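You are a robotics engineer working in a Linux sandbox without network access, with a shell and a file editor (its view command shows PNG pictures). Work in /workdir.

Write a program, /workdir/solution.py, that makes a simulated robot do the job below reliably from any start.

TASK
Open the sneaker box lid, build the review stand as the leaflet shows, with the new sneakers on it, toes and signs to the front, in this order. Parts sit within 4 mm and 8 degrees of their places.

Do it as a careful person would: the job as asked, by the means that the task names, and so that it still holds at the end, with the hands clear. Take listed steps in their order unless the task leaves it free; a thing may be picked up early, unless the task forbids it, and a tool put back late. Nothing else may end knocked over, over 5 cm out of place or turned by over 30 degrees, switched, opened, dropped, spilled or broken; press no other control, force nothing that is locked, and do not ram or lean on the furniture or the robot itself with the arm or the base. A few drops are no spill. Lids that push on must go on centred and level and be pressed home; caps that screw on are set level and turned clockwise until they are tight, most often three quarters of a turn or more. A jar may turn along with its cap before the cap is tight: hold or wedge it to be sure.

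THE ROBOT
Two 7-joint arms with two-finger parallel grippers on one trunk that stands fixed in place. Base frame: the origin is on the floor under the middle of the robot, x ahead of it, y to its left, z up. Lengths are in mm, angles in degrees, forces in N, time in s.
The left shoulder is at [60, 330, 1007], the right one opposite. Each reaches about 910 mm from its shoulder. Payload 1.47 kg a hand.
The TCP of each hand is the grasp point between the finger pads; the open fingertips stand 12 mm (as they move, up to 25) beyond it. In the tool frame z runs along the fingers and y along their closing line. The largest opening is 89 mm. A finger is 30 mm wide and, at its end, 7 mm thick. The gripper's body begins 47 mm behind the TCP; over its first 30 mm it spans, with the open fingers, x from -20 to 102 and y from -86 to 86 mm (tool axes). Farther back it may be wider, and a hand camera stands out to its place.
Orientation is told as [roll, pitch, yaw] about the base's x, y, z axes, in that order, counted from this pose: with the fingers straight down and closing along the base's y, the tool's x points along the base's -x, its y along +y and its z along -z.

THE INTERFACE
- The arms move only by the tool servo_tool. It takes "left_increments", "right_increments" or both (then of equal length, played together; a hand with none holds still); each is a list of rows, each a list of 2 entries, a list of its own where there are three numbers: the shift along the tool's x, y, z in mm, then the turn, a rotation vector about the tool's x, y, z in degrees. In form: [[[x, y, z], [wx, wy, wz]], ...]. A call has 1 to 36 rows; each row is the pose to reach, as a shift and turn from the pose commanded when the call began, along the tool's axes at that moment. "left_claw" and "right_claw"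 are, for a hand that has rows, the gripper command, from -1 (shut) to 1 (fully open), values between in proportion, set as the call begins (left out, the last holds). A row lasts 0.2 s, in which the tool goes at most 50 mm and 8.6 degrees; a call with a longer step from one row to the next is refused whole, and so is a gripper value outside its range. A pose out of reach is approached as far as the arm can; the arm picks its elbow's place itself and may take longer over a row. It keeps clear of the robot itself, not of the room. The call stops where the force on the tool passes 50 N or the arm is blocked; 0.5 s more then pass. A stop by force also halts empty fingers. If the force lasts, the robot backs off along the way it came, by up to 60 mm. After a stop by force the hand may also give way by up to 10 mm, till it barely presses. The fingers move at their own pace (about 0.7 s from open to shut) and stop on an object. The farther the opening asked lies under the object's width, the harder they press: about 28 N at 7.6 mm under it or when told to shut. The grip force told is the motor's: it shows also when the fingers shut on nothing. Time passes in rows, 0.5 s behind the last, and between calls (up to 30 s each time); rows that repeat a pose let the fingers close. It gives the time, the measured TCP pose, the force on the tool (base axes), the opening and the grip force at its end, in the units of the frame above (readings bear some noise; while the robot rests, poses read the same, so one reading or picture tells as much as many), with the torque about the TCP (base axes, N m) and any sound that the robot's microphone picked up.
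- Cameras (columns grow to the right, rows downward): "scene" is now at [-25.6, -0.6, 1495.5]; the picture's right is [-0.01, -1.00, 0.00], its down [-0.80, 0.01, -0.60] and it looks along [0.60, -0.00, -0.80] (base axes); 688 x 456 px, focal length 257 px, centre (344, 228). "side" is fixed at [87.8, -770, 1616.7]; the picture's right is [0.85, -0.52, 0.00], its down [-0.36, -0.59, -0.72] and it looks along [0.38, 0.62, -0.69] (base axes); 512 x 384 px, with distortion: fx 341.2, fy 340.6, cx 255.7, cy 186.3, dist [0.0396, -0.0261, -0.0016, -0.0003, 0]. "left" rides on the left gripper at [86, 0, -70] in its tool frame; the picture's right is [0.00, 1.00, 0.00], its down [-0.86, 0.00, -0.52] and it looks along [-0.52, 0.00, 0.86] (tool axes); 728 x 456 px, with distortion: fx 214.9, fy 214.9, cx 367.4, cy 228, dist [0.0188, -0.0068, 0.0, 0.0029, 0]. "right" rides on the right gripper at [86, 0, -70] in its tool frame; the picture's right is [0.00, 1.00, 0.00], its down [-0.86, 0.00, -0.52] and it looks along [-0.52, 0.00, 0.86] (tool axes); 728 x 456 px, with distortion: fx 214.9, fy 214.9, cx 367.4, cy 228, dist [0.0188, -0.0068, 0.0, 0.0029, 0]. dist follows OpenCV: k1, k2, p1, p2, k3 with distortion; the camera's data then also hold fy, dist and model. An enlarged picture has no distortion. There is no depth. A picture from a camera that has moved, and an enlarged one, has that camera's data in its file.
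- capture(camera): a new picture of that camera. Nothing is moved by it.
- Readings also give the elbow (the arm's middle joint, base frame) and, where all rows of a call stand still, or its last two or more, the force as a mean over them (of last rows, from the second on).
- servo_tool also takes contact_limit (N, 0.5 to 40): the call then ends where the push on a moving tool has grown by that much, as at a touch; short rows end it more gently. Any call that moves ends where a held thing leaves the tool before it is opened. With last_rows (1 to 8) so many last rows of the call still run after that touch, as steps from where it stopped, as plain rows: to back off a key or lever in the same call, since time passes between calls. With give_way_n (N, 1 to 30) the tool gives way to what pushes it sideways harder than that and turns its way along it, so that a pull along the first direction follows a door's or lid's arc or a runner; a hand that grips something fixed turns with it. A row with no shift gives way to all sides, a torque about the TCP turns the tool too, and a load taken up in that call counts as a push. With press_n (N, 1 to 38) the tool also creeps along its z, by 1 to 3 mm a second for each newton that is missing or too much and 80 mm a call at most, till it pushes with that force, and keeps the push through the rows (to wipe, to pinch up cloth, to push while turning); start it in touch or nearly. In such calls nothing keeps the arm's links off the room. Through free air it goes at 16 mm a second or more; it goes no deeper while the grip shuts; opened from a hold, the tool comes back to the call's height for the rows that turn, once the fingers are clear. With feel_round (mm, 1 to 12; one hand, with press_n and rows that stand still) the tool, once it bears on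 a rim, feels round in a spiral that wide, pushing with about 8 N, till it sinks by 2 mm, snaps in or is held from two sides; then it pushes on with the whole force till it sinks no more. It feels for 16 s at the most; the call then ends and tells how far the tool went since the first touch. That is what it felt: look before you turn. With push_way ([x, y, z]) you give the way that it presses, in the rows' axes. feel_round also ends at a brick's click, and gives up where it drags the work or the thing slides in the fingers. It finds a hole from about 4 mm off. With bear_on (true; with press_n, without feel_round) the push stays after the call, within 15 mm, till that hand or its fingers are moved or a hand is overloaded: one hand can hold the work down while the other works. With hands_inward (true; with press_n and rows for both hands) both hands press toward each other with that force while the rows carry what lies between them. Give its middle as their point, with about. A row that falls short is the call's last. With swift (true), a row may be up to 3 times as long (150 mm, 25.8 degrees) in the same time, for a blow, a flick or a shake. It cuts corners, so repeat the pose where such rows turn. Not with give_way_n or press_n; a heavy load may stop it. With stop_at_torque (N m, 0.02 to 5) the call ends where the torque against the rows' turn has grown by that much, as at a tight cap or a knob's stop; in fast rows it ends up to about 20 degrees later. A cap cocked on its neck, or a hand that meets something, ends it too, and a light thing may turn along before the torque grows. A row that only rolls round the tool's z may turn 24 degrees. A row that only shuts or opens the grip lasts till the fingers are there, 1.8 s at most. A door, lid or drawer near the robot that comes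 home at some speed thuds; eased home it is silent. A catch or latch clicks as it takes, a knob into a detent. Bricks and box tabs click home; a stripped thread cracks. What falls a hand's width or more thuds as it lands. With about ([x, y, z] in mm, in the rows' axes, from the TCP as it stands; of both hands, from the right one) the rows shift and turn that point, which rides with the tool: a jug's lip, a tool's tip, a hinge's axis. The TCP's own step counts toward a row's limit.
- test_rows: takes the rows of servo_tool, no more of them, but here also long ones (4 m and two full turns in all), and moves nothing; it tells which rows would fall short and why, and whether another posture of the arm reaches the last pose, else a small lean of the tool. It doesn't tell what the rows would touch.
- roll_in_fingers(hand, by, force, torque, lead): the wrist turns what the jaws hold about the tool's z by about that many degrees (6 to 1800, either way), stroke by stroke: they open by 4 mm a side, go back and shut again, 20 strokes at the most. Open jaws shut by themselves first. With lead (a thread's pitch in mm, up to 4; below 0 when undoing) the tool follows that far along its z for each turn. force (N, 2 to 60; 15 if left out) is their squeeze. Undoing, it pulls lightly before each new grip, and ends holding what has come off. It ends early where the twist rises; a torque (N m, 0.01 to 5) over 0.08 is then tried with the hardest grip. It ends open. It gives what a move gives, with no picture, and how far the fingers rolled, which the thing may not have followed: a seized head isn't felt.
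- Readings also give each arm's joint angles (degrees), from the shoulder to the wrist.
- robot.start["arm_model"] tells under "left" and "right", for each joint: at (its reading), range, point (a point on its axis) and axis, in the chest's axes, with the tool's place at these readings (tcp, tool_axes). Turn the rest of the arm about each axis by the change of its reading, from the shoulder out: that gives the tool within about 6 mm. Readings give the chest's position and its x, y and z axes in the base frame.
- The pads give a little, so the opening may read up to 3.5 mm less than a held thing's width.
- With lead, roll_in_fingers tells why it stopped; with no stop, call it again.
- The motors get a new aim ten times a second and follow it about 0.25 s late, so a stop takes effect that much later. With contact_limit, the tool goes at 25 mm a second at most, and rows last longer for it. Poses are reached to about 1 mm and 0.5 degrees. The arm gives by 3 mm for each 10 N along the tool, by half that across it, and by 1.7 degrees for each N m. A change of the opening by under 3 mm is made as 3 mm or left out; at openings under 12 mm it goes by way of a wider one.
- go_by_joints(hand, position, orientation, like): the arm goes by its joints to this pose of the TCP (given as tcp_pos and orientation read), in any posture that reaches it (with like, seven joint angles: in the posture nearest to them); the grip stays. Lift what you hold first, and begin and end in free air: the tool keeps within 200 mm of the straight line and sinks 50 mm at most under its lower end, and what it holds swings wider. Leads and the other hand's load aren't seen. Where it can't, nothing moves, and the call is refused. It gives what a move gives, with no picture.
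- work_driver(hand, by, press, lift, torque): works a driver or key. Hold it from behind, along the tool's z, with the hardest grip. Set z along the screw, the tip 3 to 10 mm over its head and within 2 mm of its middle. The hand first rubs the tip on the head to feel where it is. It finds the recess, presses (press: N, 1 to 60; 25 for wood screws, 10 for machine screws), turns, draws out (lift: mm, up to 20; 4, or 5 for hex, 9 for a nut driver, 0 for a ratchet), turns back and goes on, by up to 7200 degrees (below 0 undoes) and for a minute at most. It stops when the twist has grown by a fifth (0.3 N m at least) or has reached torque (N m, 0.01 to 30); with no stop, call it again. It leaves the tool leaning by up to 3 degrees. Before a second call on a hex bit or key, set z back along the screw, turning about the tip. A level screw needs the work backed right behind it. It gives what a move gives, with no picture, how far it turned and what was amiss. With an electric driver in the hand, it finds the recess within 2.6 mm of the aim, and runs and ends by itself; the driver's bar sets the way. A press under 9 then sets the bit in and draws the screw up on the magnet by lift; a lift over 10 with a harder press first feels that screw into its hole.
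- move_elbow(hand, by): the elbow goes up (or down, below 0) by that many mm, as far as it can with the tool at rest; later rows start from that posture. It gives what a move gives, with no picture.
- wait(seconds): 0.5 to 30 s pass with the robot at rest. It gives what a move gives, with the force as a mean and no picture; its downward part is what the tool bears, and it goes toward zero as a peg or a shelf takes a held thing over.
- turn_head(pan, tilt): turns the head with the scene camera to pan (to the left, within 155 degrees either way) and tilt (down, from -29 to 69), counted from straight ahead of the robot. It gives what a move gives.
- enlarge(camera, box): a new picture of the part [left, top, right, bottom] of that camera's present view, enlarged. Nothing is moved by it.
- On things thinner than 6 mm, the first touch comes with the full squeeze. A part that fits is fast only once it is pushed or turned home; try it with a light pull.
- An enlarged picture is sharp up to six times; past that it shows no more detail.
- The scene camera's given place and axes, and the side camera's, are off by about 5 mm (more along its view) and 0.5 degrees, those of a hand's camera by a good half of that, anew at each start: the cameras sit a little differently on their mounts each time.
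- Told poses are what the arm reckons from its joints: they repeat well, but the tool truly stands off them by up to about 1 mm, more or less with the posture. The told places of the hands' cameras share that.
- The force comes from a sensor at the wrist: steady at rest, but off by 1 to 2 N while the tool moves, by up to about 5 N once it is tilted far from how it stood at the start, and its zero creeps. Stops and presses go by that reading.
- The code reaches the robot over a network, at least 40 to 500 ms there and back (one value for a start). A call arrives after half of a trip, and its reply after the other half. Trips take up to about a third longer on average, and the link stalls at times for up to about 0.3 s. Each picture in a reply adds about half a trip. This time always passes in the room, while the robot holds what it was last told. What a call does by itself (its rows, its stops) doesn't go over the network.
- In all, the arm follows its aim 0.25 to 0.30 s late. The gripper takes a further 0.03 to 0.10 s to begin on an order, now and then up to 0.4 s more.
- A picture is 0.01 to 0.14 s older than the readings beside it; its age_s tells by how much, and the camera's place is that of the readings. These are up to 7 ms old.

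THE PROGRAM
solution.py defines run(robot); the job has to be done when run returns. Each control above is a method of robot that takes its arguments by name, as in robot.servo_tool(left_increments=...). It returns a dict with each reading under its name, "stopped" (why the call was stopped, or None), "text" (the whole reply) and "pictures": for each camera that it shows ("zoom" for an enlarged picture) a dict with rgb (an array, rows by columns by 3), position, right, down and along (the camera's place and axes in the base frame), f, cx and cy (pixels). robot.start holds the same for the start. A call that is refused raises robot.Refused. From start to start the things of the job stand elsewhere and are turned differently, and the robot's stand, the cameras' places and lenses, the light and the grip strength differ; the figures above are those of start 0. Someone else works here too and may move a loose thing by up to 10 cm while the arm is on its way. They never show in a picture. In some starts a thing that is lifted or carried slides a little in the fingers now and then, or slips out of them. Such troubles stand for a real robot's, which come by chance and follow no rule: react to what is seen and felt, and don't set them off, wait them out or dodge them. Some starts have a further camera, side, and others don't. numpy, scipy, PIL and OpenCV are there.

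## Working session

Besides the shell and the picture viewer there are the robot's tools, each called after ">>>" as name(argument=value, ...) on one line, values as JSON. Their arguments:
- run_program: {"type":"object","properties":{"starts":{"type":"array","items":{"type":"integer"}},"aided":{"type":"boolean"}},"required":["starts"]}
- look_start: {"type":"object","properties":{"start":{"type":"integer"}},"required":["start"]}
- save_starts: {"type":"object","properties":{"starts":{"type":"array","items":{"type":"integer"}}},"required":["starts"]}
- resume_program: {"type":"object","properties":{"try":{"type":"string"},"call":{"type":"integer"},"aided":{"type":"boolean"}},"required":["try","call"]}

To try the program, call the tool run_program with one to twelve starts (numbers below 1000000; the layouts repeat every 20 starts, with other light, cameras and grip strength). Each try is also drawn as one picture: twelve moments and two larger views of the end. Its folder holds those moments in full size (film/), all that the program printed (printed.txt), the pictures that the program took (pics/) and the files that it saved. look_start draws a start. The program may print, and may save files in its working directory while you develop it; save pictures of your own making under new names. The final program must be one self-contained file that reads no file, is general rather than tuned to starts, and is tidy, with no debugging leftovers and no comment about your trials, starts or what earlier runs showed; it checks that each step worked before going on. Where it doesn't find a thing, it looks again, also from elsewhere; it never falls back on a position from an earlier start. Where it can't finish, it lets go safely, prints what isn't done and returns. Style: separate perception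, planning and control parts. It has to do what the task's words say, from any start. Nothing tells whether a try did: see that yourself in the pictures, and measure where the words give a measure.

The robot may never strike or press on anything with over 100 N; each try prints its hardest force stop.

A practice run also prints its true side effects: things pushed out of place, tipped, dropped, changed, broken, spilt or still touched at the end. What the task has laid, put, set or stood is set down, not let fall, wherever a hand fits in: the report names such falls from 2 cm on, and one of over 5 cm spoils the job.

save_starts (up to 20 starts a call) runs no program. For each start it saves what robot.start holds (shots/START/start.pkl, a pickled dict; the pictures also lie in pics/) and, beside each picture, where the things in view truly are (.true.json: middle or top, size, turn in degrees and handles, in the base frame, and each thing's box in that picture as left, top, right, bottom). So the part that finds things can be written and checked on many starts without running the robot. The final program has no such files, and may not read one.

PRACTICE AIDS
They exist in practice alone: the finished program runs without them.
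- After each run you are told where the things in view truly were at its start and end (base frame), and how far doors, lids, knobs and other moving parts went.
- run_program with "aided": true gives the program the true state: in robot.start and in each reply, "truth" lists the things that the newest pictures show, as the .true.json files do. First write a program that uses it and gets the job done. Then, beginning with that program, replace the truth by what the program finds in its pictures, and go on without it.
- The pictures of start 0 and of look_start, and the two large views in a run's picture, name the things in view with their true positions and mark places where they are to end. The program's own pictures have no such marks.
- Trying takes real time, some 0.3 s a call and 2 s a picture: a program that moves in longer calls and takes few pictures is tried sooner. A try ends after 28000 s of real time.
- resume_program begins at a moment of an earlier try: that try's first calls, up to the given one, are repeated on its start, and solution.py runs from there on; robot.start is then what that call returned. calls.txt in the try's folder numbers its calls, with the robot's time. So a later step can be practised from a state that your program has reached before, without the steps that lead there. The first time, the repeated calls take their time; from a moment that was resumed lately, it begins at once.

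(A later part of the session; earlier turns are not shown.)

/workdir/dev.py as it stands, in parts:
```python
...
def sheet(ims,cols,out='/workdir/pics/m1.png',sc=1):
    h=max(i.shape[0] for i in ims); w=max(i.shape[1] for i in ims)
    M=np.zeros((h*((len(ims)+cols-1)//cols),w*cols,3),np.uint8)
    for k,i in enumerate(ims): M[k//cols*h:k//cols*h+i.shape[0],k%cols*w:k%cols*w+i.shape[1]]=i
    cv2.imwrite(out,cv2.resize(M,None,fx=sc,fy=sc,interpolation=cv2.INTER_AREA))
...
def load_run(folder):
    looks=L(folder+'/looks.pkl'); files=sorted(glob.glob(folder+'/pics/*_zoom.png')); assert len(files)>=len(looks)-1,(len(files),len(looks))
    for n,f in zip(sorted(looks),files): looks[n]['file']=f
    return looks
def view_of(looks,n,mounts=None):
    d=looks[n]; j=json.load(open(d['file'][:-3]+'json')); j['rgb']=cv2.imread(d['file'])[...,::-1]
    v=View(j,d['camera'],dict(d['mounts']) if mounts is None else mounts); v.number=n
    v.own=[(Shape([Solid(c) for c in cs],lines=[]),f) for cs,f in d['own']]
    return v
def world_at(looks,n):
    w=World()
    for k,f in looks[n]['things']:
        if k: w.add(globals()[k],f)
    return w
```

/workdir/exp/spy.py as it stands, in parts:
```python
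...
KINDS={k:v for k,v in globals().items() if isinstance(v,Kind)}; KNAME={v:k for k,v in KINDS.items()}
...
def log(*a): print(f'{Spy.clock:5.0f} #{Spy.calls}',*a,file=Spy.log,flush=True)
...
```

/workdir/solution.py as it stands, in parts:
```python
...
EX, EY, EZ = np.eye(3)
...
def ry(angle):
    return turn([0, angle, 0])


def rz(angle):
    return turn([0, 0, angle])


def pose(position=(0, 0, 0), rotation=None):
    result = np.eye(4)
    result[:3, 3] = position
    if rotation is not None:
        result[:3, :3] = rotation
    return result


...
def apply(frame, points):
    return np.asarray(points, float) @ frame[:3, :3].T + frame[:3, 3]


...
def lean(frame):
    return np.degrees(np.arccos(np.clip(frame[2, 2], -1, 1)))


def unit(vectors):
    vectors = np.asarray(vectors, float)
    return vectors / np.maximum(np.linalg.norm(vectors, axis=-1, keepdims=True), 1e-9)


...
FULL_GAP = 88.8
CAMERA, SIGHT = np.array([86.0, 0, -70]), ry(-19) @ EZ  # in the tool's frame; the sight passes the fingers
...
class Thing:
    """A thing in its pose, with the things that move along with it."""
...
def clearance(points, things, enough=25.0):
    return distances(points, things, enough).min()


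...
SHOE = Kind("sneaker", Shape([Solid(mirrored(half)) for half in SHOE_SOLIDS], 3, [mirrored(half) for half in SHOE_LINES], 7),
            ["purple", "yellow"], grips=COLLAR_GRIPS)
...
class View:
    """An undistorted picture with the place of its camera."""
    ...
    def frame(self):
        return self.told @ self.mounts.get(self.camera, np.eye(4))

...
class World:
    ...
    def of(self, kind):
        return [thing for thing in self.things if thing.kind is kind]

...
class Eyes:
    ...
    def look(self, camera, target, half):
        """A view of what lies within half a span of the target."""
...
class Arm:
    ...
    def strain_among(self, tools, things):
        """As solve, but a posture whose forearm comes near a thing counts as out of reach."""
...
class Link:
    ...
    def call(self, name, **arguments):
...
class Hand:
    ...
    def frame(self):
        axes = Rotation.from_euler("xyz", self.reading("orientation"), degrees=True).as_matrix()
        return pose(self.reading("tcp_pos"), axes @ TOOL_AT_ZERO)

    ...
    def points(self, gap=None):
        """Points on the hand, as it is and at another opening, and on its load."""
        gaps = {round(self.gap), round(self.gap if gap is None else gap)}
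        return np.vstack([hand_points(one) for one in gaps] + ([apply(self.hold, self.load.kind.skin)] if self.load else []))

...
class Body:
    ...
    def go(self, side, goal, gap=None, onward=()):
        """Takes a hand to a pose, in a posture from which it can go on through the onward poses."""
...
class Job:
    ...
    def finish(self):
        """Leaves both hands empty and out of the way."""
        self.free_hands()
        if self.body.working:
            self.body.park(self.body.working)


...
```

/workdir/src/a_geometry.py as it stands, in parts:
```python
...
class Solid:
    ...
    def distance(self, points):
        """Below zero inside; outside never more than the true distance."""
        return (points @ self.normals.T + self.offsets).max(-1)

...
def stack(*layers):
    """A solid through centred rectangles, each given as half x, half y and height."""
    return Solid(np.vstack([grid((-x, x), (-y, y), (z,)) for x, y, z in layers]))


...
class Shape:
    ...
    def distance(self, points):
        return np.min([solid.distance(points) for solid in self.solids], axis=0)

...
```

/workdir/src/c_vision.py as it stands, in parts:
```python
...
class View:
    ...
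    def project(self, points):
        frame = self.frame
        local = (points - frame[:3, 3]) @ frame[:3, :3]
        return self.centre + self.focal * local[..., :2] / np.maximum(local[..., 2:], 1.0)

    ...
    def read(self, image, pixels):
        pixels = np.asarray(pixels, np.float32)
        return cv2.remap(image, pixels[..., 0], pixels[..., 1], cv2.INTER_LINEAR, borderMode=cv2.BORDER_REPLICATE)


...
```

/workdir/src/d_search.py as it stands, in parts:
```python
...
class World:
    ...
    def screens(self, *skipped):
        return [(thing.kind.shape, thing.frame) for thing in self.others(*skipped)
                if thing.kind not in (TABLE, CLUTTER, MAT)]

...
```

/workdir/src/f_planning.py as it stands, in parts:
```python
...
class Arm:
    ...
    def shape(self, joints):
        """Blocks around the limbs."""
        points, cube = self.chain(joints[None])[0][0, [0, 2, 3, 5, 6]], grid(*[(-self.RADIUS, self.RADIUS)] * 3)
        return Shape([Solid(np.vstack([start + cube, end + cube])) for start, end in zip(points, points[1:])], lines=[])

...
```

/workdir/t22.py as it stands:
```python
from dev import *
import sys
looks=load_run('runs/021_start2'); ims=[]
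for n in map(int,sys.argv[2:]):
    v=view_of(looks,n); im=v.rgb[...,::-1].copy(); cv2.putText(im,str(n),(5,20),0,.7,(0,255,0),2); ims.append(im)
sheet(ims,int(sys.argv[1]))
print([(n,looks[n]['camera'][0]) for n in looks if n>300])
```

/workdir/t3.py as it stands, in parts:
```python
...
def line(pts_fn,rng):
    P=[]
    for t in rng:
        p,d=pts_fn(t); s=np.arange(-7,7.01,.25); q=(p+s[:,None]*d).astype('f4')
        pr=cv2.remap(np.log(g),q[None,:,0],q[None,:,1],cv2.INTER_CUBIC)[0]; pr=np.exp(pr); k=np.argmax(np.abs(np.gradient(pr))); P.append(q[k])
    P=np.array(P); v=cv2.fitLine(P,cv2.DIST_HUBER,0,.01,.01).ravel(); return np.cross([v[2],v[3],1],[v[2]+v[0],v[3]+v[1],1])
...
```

View /workdir/pics/m1.png

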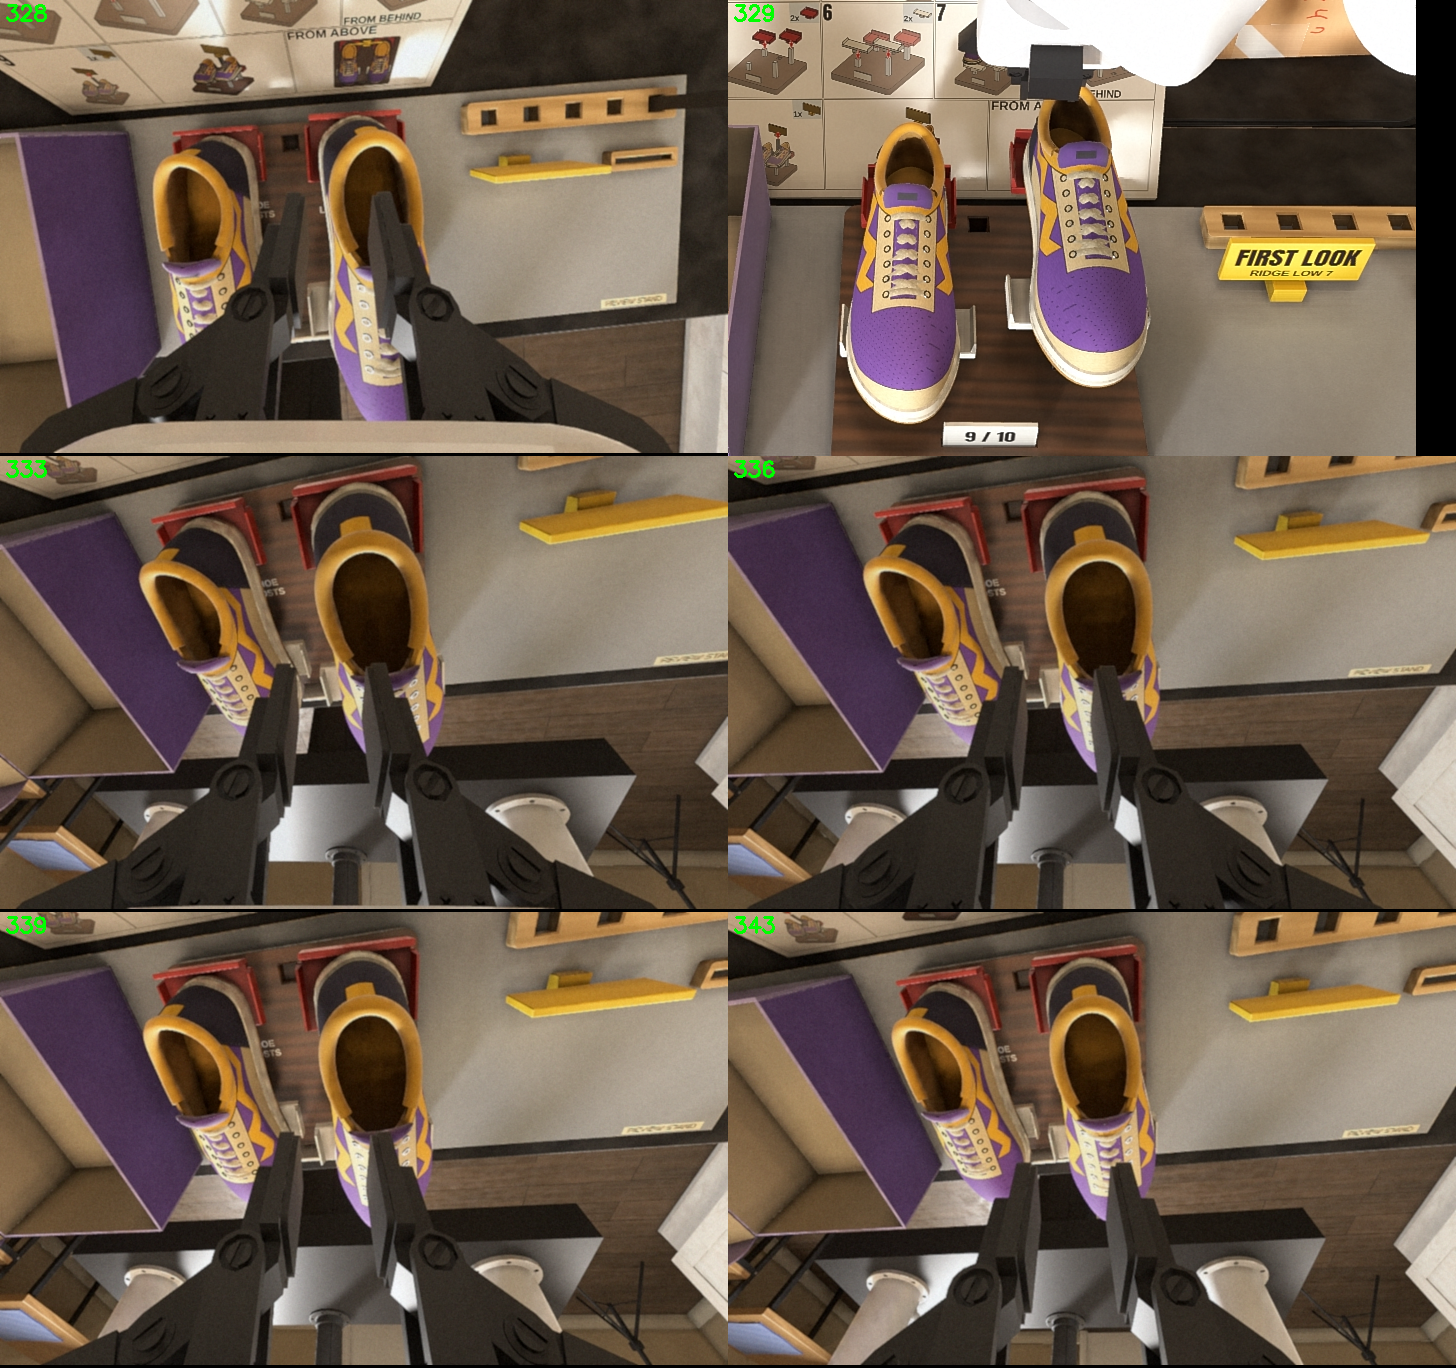

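```bash
cd /workdir && python3 t22.py 2 347 351 355 360 392 395 487 490 >/dev/null
```

```text
(no output)
```

View /workdir/pics/m1.png

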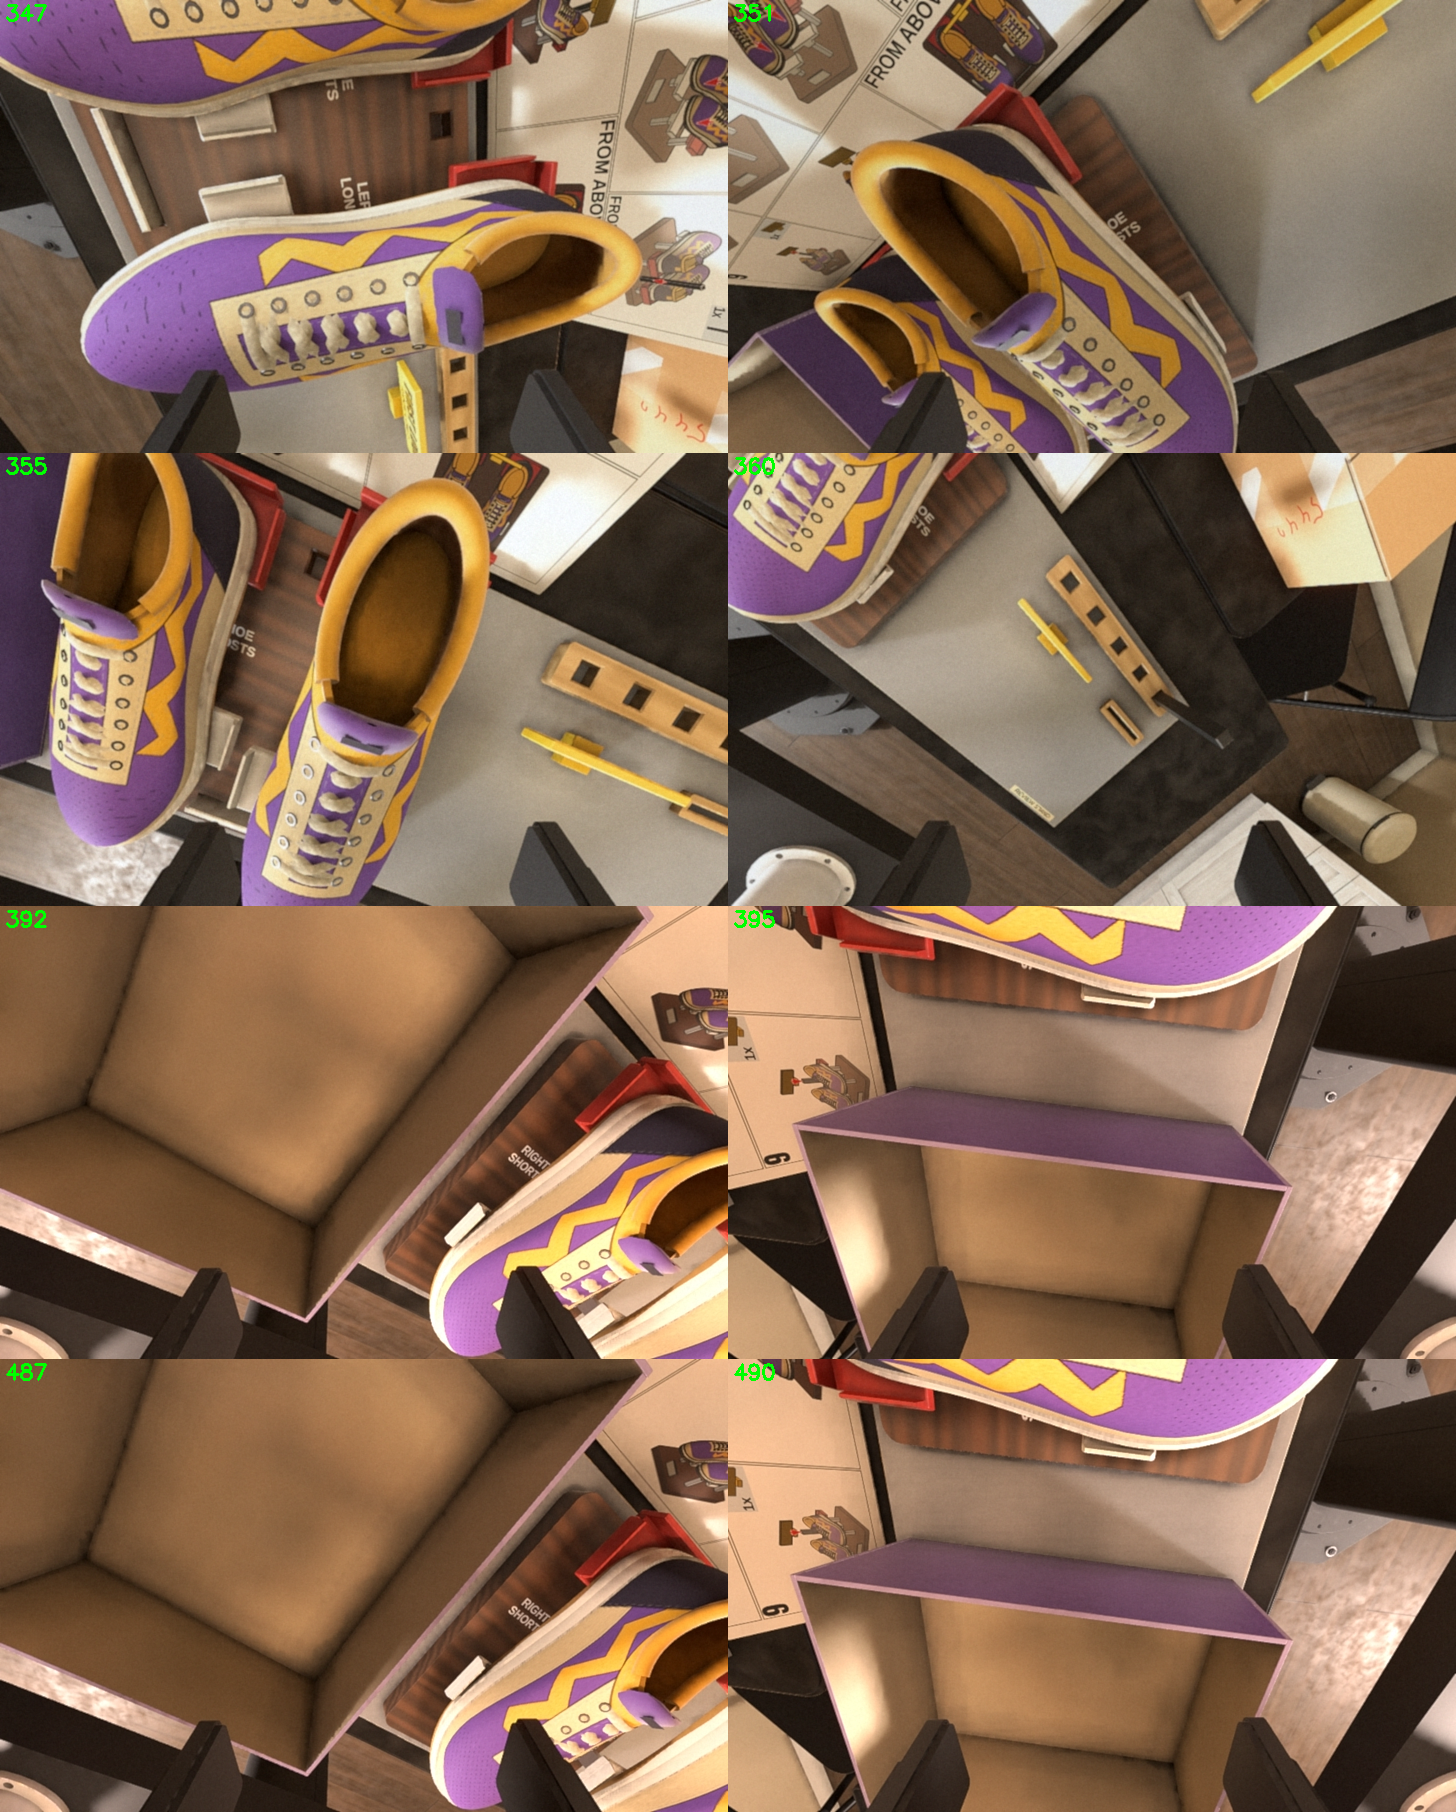

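```bash
cd /workdir && cat > exp/resume.py <<'E'

def restore(robot,folder,call,start):
    """dev: a Job in the state that an earlier try had at a call"""
    first=pickle.load(open(f'/workdir/shots/{start}/start.pkl','rb')); looks=pickle.load(open(f'/workdir/runs/{folder}/looks.pkl','rb'))
    d=looks[max(n for n in looks if n<=call)]
    class R:
        Refused=robot.Refused
        def __getattr__(s,n): return getattr(robot,n)
    r=R(); r.start=first
    job=Job(r); job.eyes.link.call('wait',seconds=0.5); job.eyes.mounts.update(d['mounts'])
    job.eyes.plain['scene']=View(robot.capture(camera='scene')['pictures']['scene'],'scene',{})
    for k,f in d['things']:
        if k: job.world.things.append(Thing(KINDS[k],f))
    return job
E
cat > exp/e20.py <<'E'
def run(robot):
    job=restore(robot,'021_start2',300,2); W=job.world; job.body.working=job.hands['left']
    shoe=max(W.of(SHOE),key=lambda t:t.frame[2,3]); c=apply(shoe.frame,[0,0,45])
    for side in ('left','right'):
        hand=job.hands[side]; arm=hand.arm
        # camera directions: elevation, azimuth
        for el,az in [(88,0),(65,0),(65,60),(65,120),(65,180),(65,240),(65,300),(45,20),(42,60),(40,90),(40,120),(40,150),(35,180),(40,210),(35,240),(30,270),(35,300),(45,340),(20,200),(20,160),(15,250),(18,290)]:
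            if (side=='left')!=(az<=180): continue
            d=rz(az)@ry(-el)@EX; opts=[]
            for dist in (230,270,310):
                for off in (0,-12,12):
                  for roll in range(0,360,15):
                    z=-d; x=unit(np.cross(np.cross(z,EZ+1e-3*EY),z)); A=np.c_[x,np.cross(z,x),z]@rz(roll)@ry(19+off)
                    opts.append((0.1*dist+abs(off)*.3,pose(c+dist*d-A@CAMERA,A)))
            s=arm.strain_among([o[1] for o in opts],W.things)[1]+[o[0] for o in opts]+[0.25*(180-lean(o[1])) for o in opts]
            ok=[opts[k][1] for k in np.argsort(s)[:60] if s[k]<np.inf and clearance(apply(opts[k][1],hand.points(FULL_GAP)),W.things,31)>25]
            for tool in ok[:2]:
                try:
                    job.body.go(side,tool,FULL_GAP); v=job.eyes.look(side,c,110); log('view',side,el,az,v.number); break
                except Trouble as t: log('no',el,az,t)
            else: log('skip',el,az)
    job.finish()
E
cat src/*.py exp/spy.py exp/resume.py exp/e20.py > solution.py; ls shots | head -30; ls runs
```

```text
0
1
10
11
12
13
14
15
16
17
18
19
2
3
4
5
6
7
8
9
002_start0
003_start2
004_start2
005_start2
006_start2
007_start2
008_start2
009_start2
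010_start2
011_start2
012_start2
013_start2
014_start2
015_start2
016_start10
017_start16
018_start21
018_start25
018_start26
018_start29
018_start30
018_start34
018_start35
018_start38
019_start2
020_start2
021_start2
```

>>> resume_program(try="021_start2", call=300, aided=true)

```text
start 2: the program ran to its end; ended at 669 s after 99 calls; force stops 0; side effects: none; picture: runs/022_start2/film.png
truly, at the start (base frame, mm): sneaker box lid middle [495.0, 221.0, 831.0], turned to -0.0 degrees (shut 0.0, open 165.0); stand base middle [495.0, -60.0, 728.0], turned -90.0 degrees; short stand post middle [615.0, -231.0, 741.0], turned 180.0 degrees; short stand post middle [517.0, -549.0, 741.0], turned -25.0 degrees; heel rest middle [481.0, -285.0, 735.0], turned -90.0 degrees; toe rest middle [390.0, -290.0, 732.0], turned -90.0 degrees; long stand post middle [613.0, -340.0, 761.0], turned -90.0 degrees; long stand post middle [613.0, -390.0, 761.0], turned -90.0 degrees; heel rest middle [692.0, -410.0, 729.0], turned -76.0 degrees; toe rest middle [419.0, -512.0, 732.0], turned -31.0 degrees; sign mast middle [613.0, -490.0, 811.0], turned -90.0 degrees; title sign middle [551.0, -325.0, 749.0], turned -90.0 degrees; score plate middle [547.0, -485.0, 738.0], turned -90.0 degrees
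truly, at the end (base frame, mm): sneaker box lid middle [496.0, 462.0, 872.0], turned to 165.0 degrees (shut 0.0, open 165.0); stand base middle [495.0, -60.0, 728.0], turned -90.0 degrees; short stand post middle [593.0, 2.0, 747.0], turned 180.0 degrees; short stand post middle [462.0, 2.0, 747.0], turned -90.0 degrees; heel rest middle [597.0, -122.0, 817.0], turned -90.0 degrees; toe rest middle [461.0, -122.0, 813.0], turned -90.0 degrees; right trail sneaker middle [494.0, 4.0, 826.0], turned 178.0 degrees; long stand post middle [461.0, -122.0, 767.0], turned -90.0 degrees; long stand post middle [593.0, -122.0, 767.0], turned -90.0 degrees; heel rest middle [597.0, 2.0, 776.0], turned -90.0 degrees; toe rest middle [462.0, 2.0, 773.0], turned -91.0 degrees; left trail sneaker middle [495.0, 187.0, 763.0], turned 180.0 degrees; sign mast middle [613.0, -490.0, 811.0], turned -90.0 degrees; title sign middle [551.0, -325.0, 749.0], turned -90.0 degrees; score plate middle [388.0, -60.0, 744.0], turned -90.0 degrees; sneaker box middle [495.0, 238.0, 775.0], turned -90.0 degrees
truly, parts that move: sneaker box lid turns from 0 (shut) to 165 (open) degrees: -0 at the start, -0 to 165 on the way, 165 at the end
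```

```bash
cd /workdir && cat runs/022_start2/log.txt | cut -c1-150 && ls runs/022_start2/pics | grep png | tr '\n' ' '
```

```text
  516 #4 view left 88 0 4
  518 #7 view left 65 0 7
  522 #10 view left 65 60 10
  524 #13 view left 65 120 13
  533 #16 view left 65 180 16
  540 #20 view left 45 20 20
  544 #23 view left 42 60 23
  548 #27 view left 40 90 27
  552 #31 view left 40 120 31
  562 #35     go_by_joints None  
  564 #37 no 40 150 the left hand finds no way
  570 #42 no 40 150 the left hand finds no way
  570 #42 skip 40 150
  578 #45 view left 35 180 45
  582 #49 view left 20 160 49
  599 #57 view right 65 240 57
  601 #60 view right 65 300 60
  610 #65 no 40 210 the right hand finds no way
  616 #70 no 40 210 the right hand finds no way
  616 #70 skip 40 210
  623 #74 view right 35 240 74
  627 #77 view right 30 270 77
  630 #80 view right 35 300 80
  633 #83 view right 45 340 83
  642 #86 view right 20 200 86
  655 #90 view right 15 250 90
  660 #94 view right 18 290 94
  669 #98     go_by_joints None  
340_zoom.png 342_scene.png 345_zoom.png 348_zoom.png 351_zoom.png 354_zoom.png 357_zoom.png 362_zoom.png 365_zoom.png 369_zoom.png 373_zoom.png 388_zoom.png 392_zoom.png 400_zoom.png 404_zoom.png 418_zoom.png 421_zoom.png 424_zoom.png 428_zoom.png 431_zoom.png 435_zoom.png 439_zoom.png 
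```

```bash
cd /workdir && python3 - <<'E'
s=open('dev.py').read()
s=s.replace("files=sorted(glob.glob(folder+'/pics/*_zoom.png')); assert len(files)>=len(looks)-1,(len(files),len(looks))","files=sorted(glob.glob(folder+'/pics/*_zoom.png'),key=lambda f:int(f.split('/')[-1].split('_')[0]))[-len(looks):]")
open('dev.py','w').write(s)
E
cat > t23.py <<'E'
from dev import *
looks=load_run('runs/022_start2'); ims=[]
for n in looks:
    v=view_of(looks,n); im=v.rgb[...,::-1].copy(); cv2.putText(im,str(n),(5,30),0,1.1,(0,255,0),3); ims.append(im)
sheet(ims,4,sc=.55)
E
python3 t23.py
```

```text
(no output)
```

View /workdir/pics/m1.png

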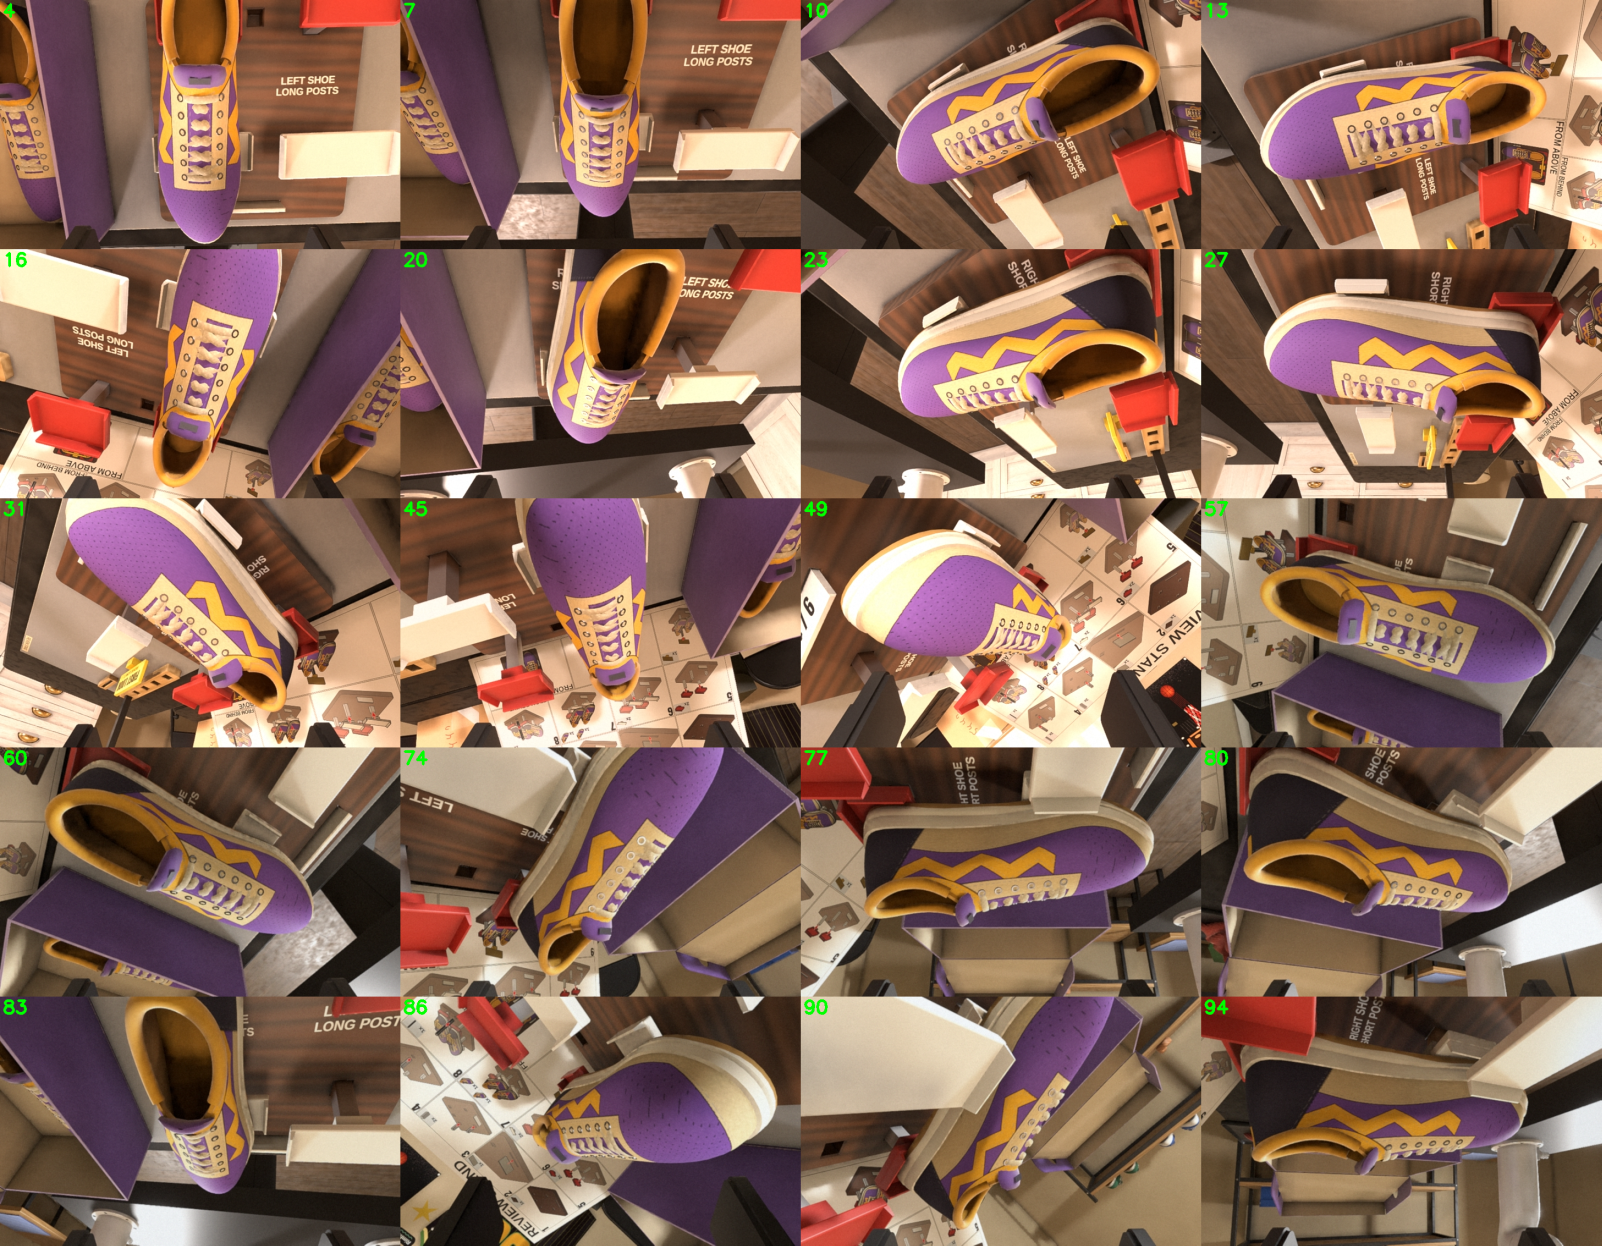

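```bash
cd /workdir && cat > t24.py <<'E'
from dev import *
from scipy.ndimage import gaussian_filter, median_filter
looks=load_run('runs/022_start2'); W=world_at(looks,4); M=dict(looks[4]['mounts'])
V={n:view_of(looks,n,M) for n in looks}
F=pose((494,3.7,782),rz(-2))
shoe=max(W.of(SHOE),key=lambda t:t.frame[2,3]); scr=W.screens(shoe)
r=.5; xs=np.arange(-130,130,r)
def sweep(kind):
    if kind=='top':
        A,B=np.meshgrid(xs,np.arange(-50,50,r)); cand=np.arange(100,0,-.5); mk=lambda d:np.stack([A,B,d+0*A],-1); ns=[4,7,10,13,16,57,60]; sg=1
    else:
        A,B=np.meshgrid(xs,np.arange(92,-3,-r)); cand=kind*np.arange(50,0,-.5); mk=lambda d:np.stack([A,d+0*A,B],-1); sg=kind
        ns=[10,13,23,27,31] if kind>0 else [57,60,74,77,80,94]
    D=np.zeros(A.shape)
    for c in cand[::-1][::2]:
        D[SHOE.shape.distance(mk(c))<0]=c
    D=gaussian_filter(D,6)
    def tex(D,img):
        P=apply(F,mk(D).reshape(-1,3)); return [V[n].read(img[n],V[n].project(P).reshape(*A.shape,2)) for n in ns]
    feat={}
    for n in ns:
        l=V[n].level; c=np.stack([l[...,0]-l[...,1],l[...,2]-l[...,1],.6*l[...,1]],-1); feat[n]=c-cv2.GaussianBlur(c,(0,0),6)
    for span,sm in ((12,8),(6,6),(3,5),(1.5,4)):
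        offs=np.linspace(-span,span,25); S=[]
        for o in offs:
            T=np.array(tex(D+o,feat)); m=T.mean(0)
            S.append(gaussian_filter((m**2).sum(-1),4)/(gaussian_filter((T**2).sum(-1).mean(0),4)+2e-4))
        S=np.array(S); w=np.maximum(S.max(0)-.3,.01)**3*(S.max(0)-S.mean(0)); best=offs[S.argmax(0)]
        D=D+gaussian_filter(best*w,sm)/gaussian_filter(w,sm)
    T=np.array(tex(D,{n:V[n].rgb.astype(np.float32) for n in ns}))
    return D,np.median(T,0)
out={k:sweep(k) for k in (1,-1,'top')}; pickle.dump(out,open('pics/shoe_ortho.pkl','wb'))
ims=[]
for k,(D,T) in out.items():
    im=cv2.resize(np.clip(T*(1.4 if k==-1 else 1),0,255).astype(np.uint8)[...,::-1],None,fx=3,fy=3,interpolation=cv2.INTER_CUBIC)
    for x in range(-120,121,20): u=int((x+130)*6+1); cv2.line(im,(u,0),(u,999),(0,255,0),1); cv2.putText(im,str(x),(u+2,12),0,.45,(0,255,0),1)
    for b in (range(-40,41,20) if k=='top' else range(0,91,20)):
        v=int((b+50)*6+1) if k=='top' else int((92-b)*6+1); cv2.line(im,(0,v),(2000,v),(0,255,0),1); cv2.putText(im,str(b),(2,v-2),0,.45,(0,255,0),1)
    ims.append(im)
cv2.imwrite('pics/m1.png',np.vstack(ims))
E
time python3 t24.py
```

```text
real	0m23.551s
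user	0m35.767s
sys	0m0.733s
```

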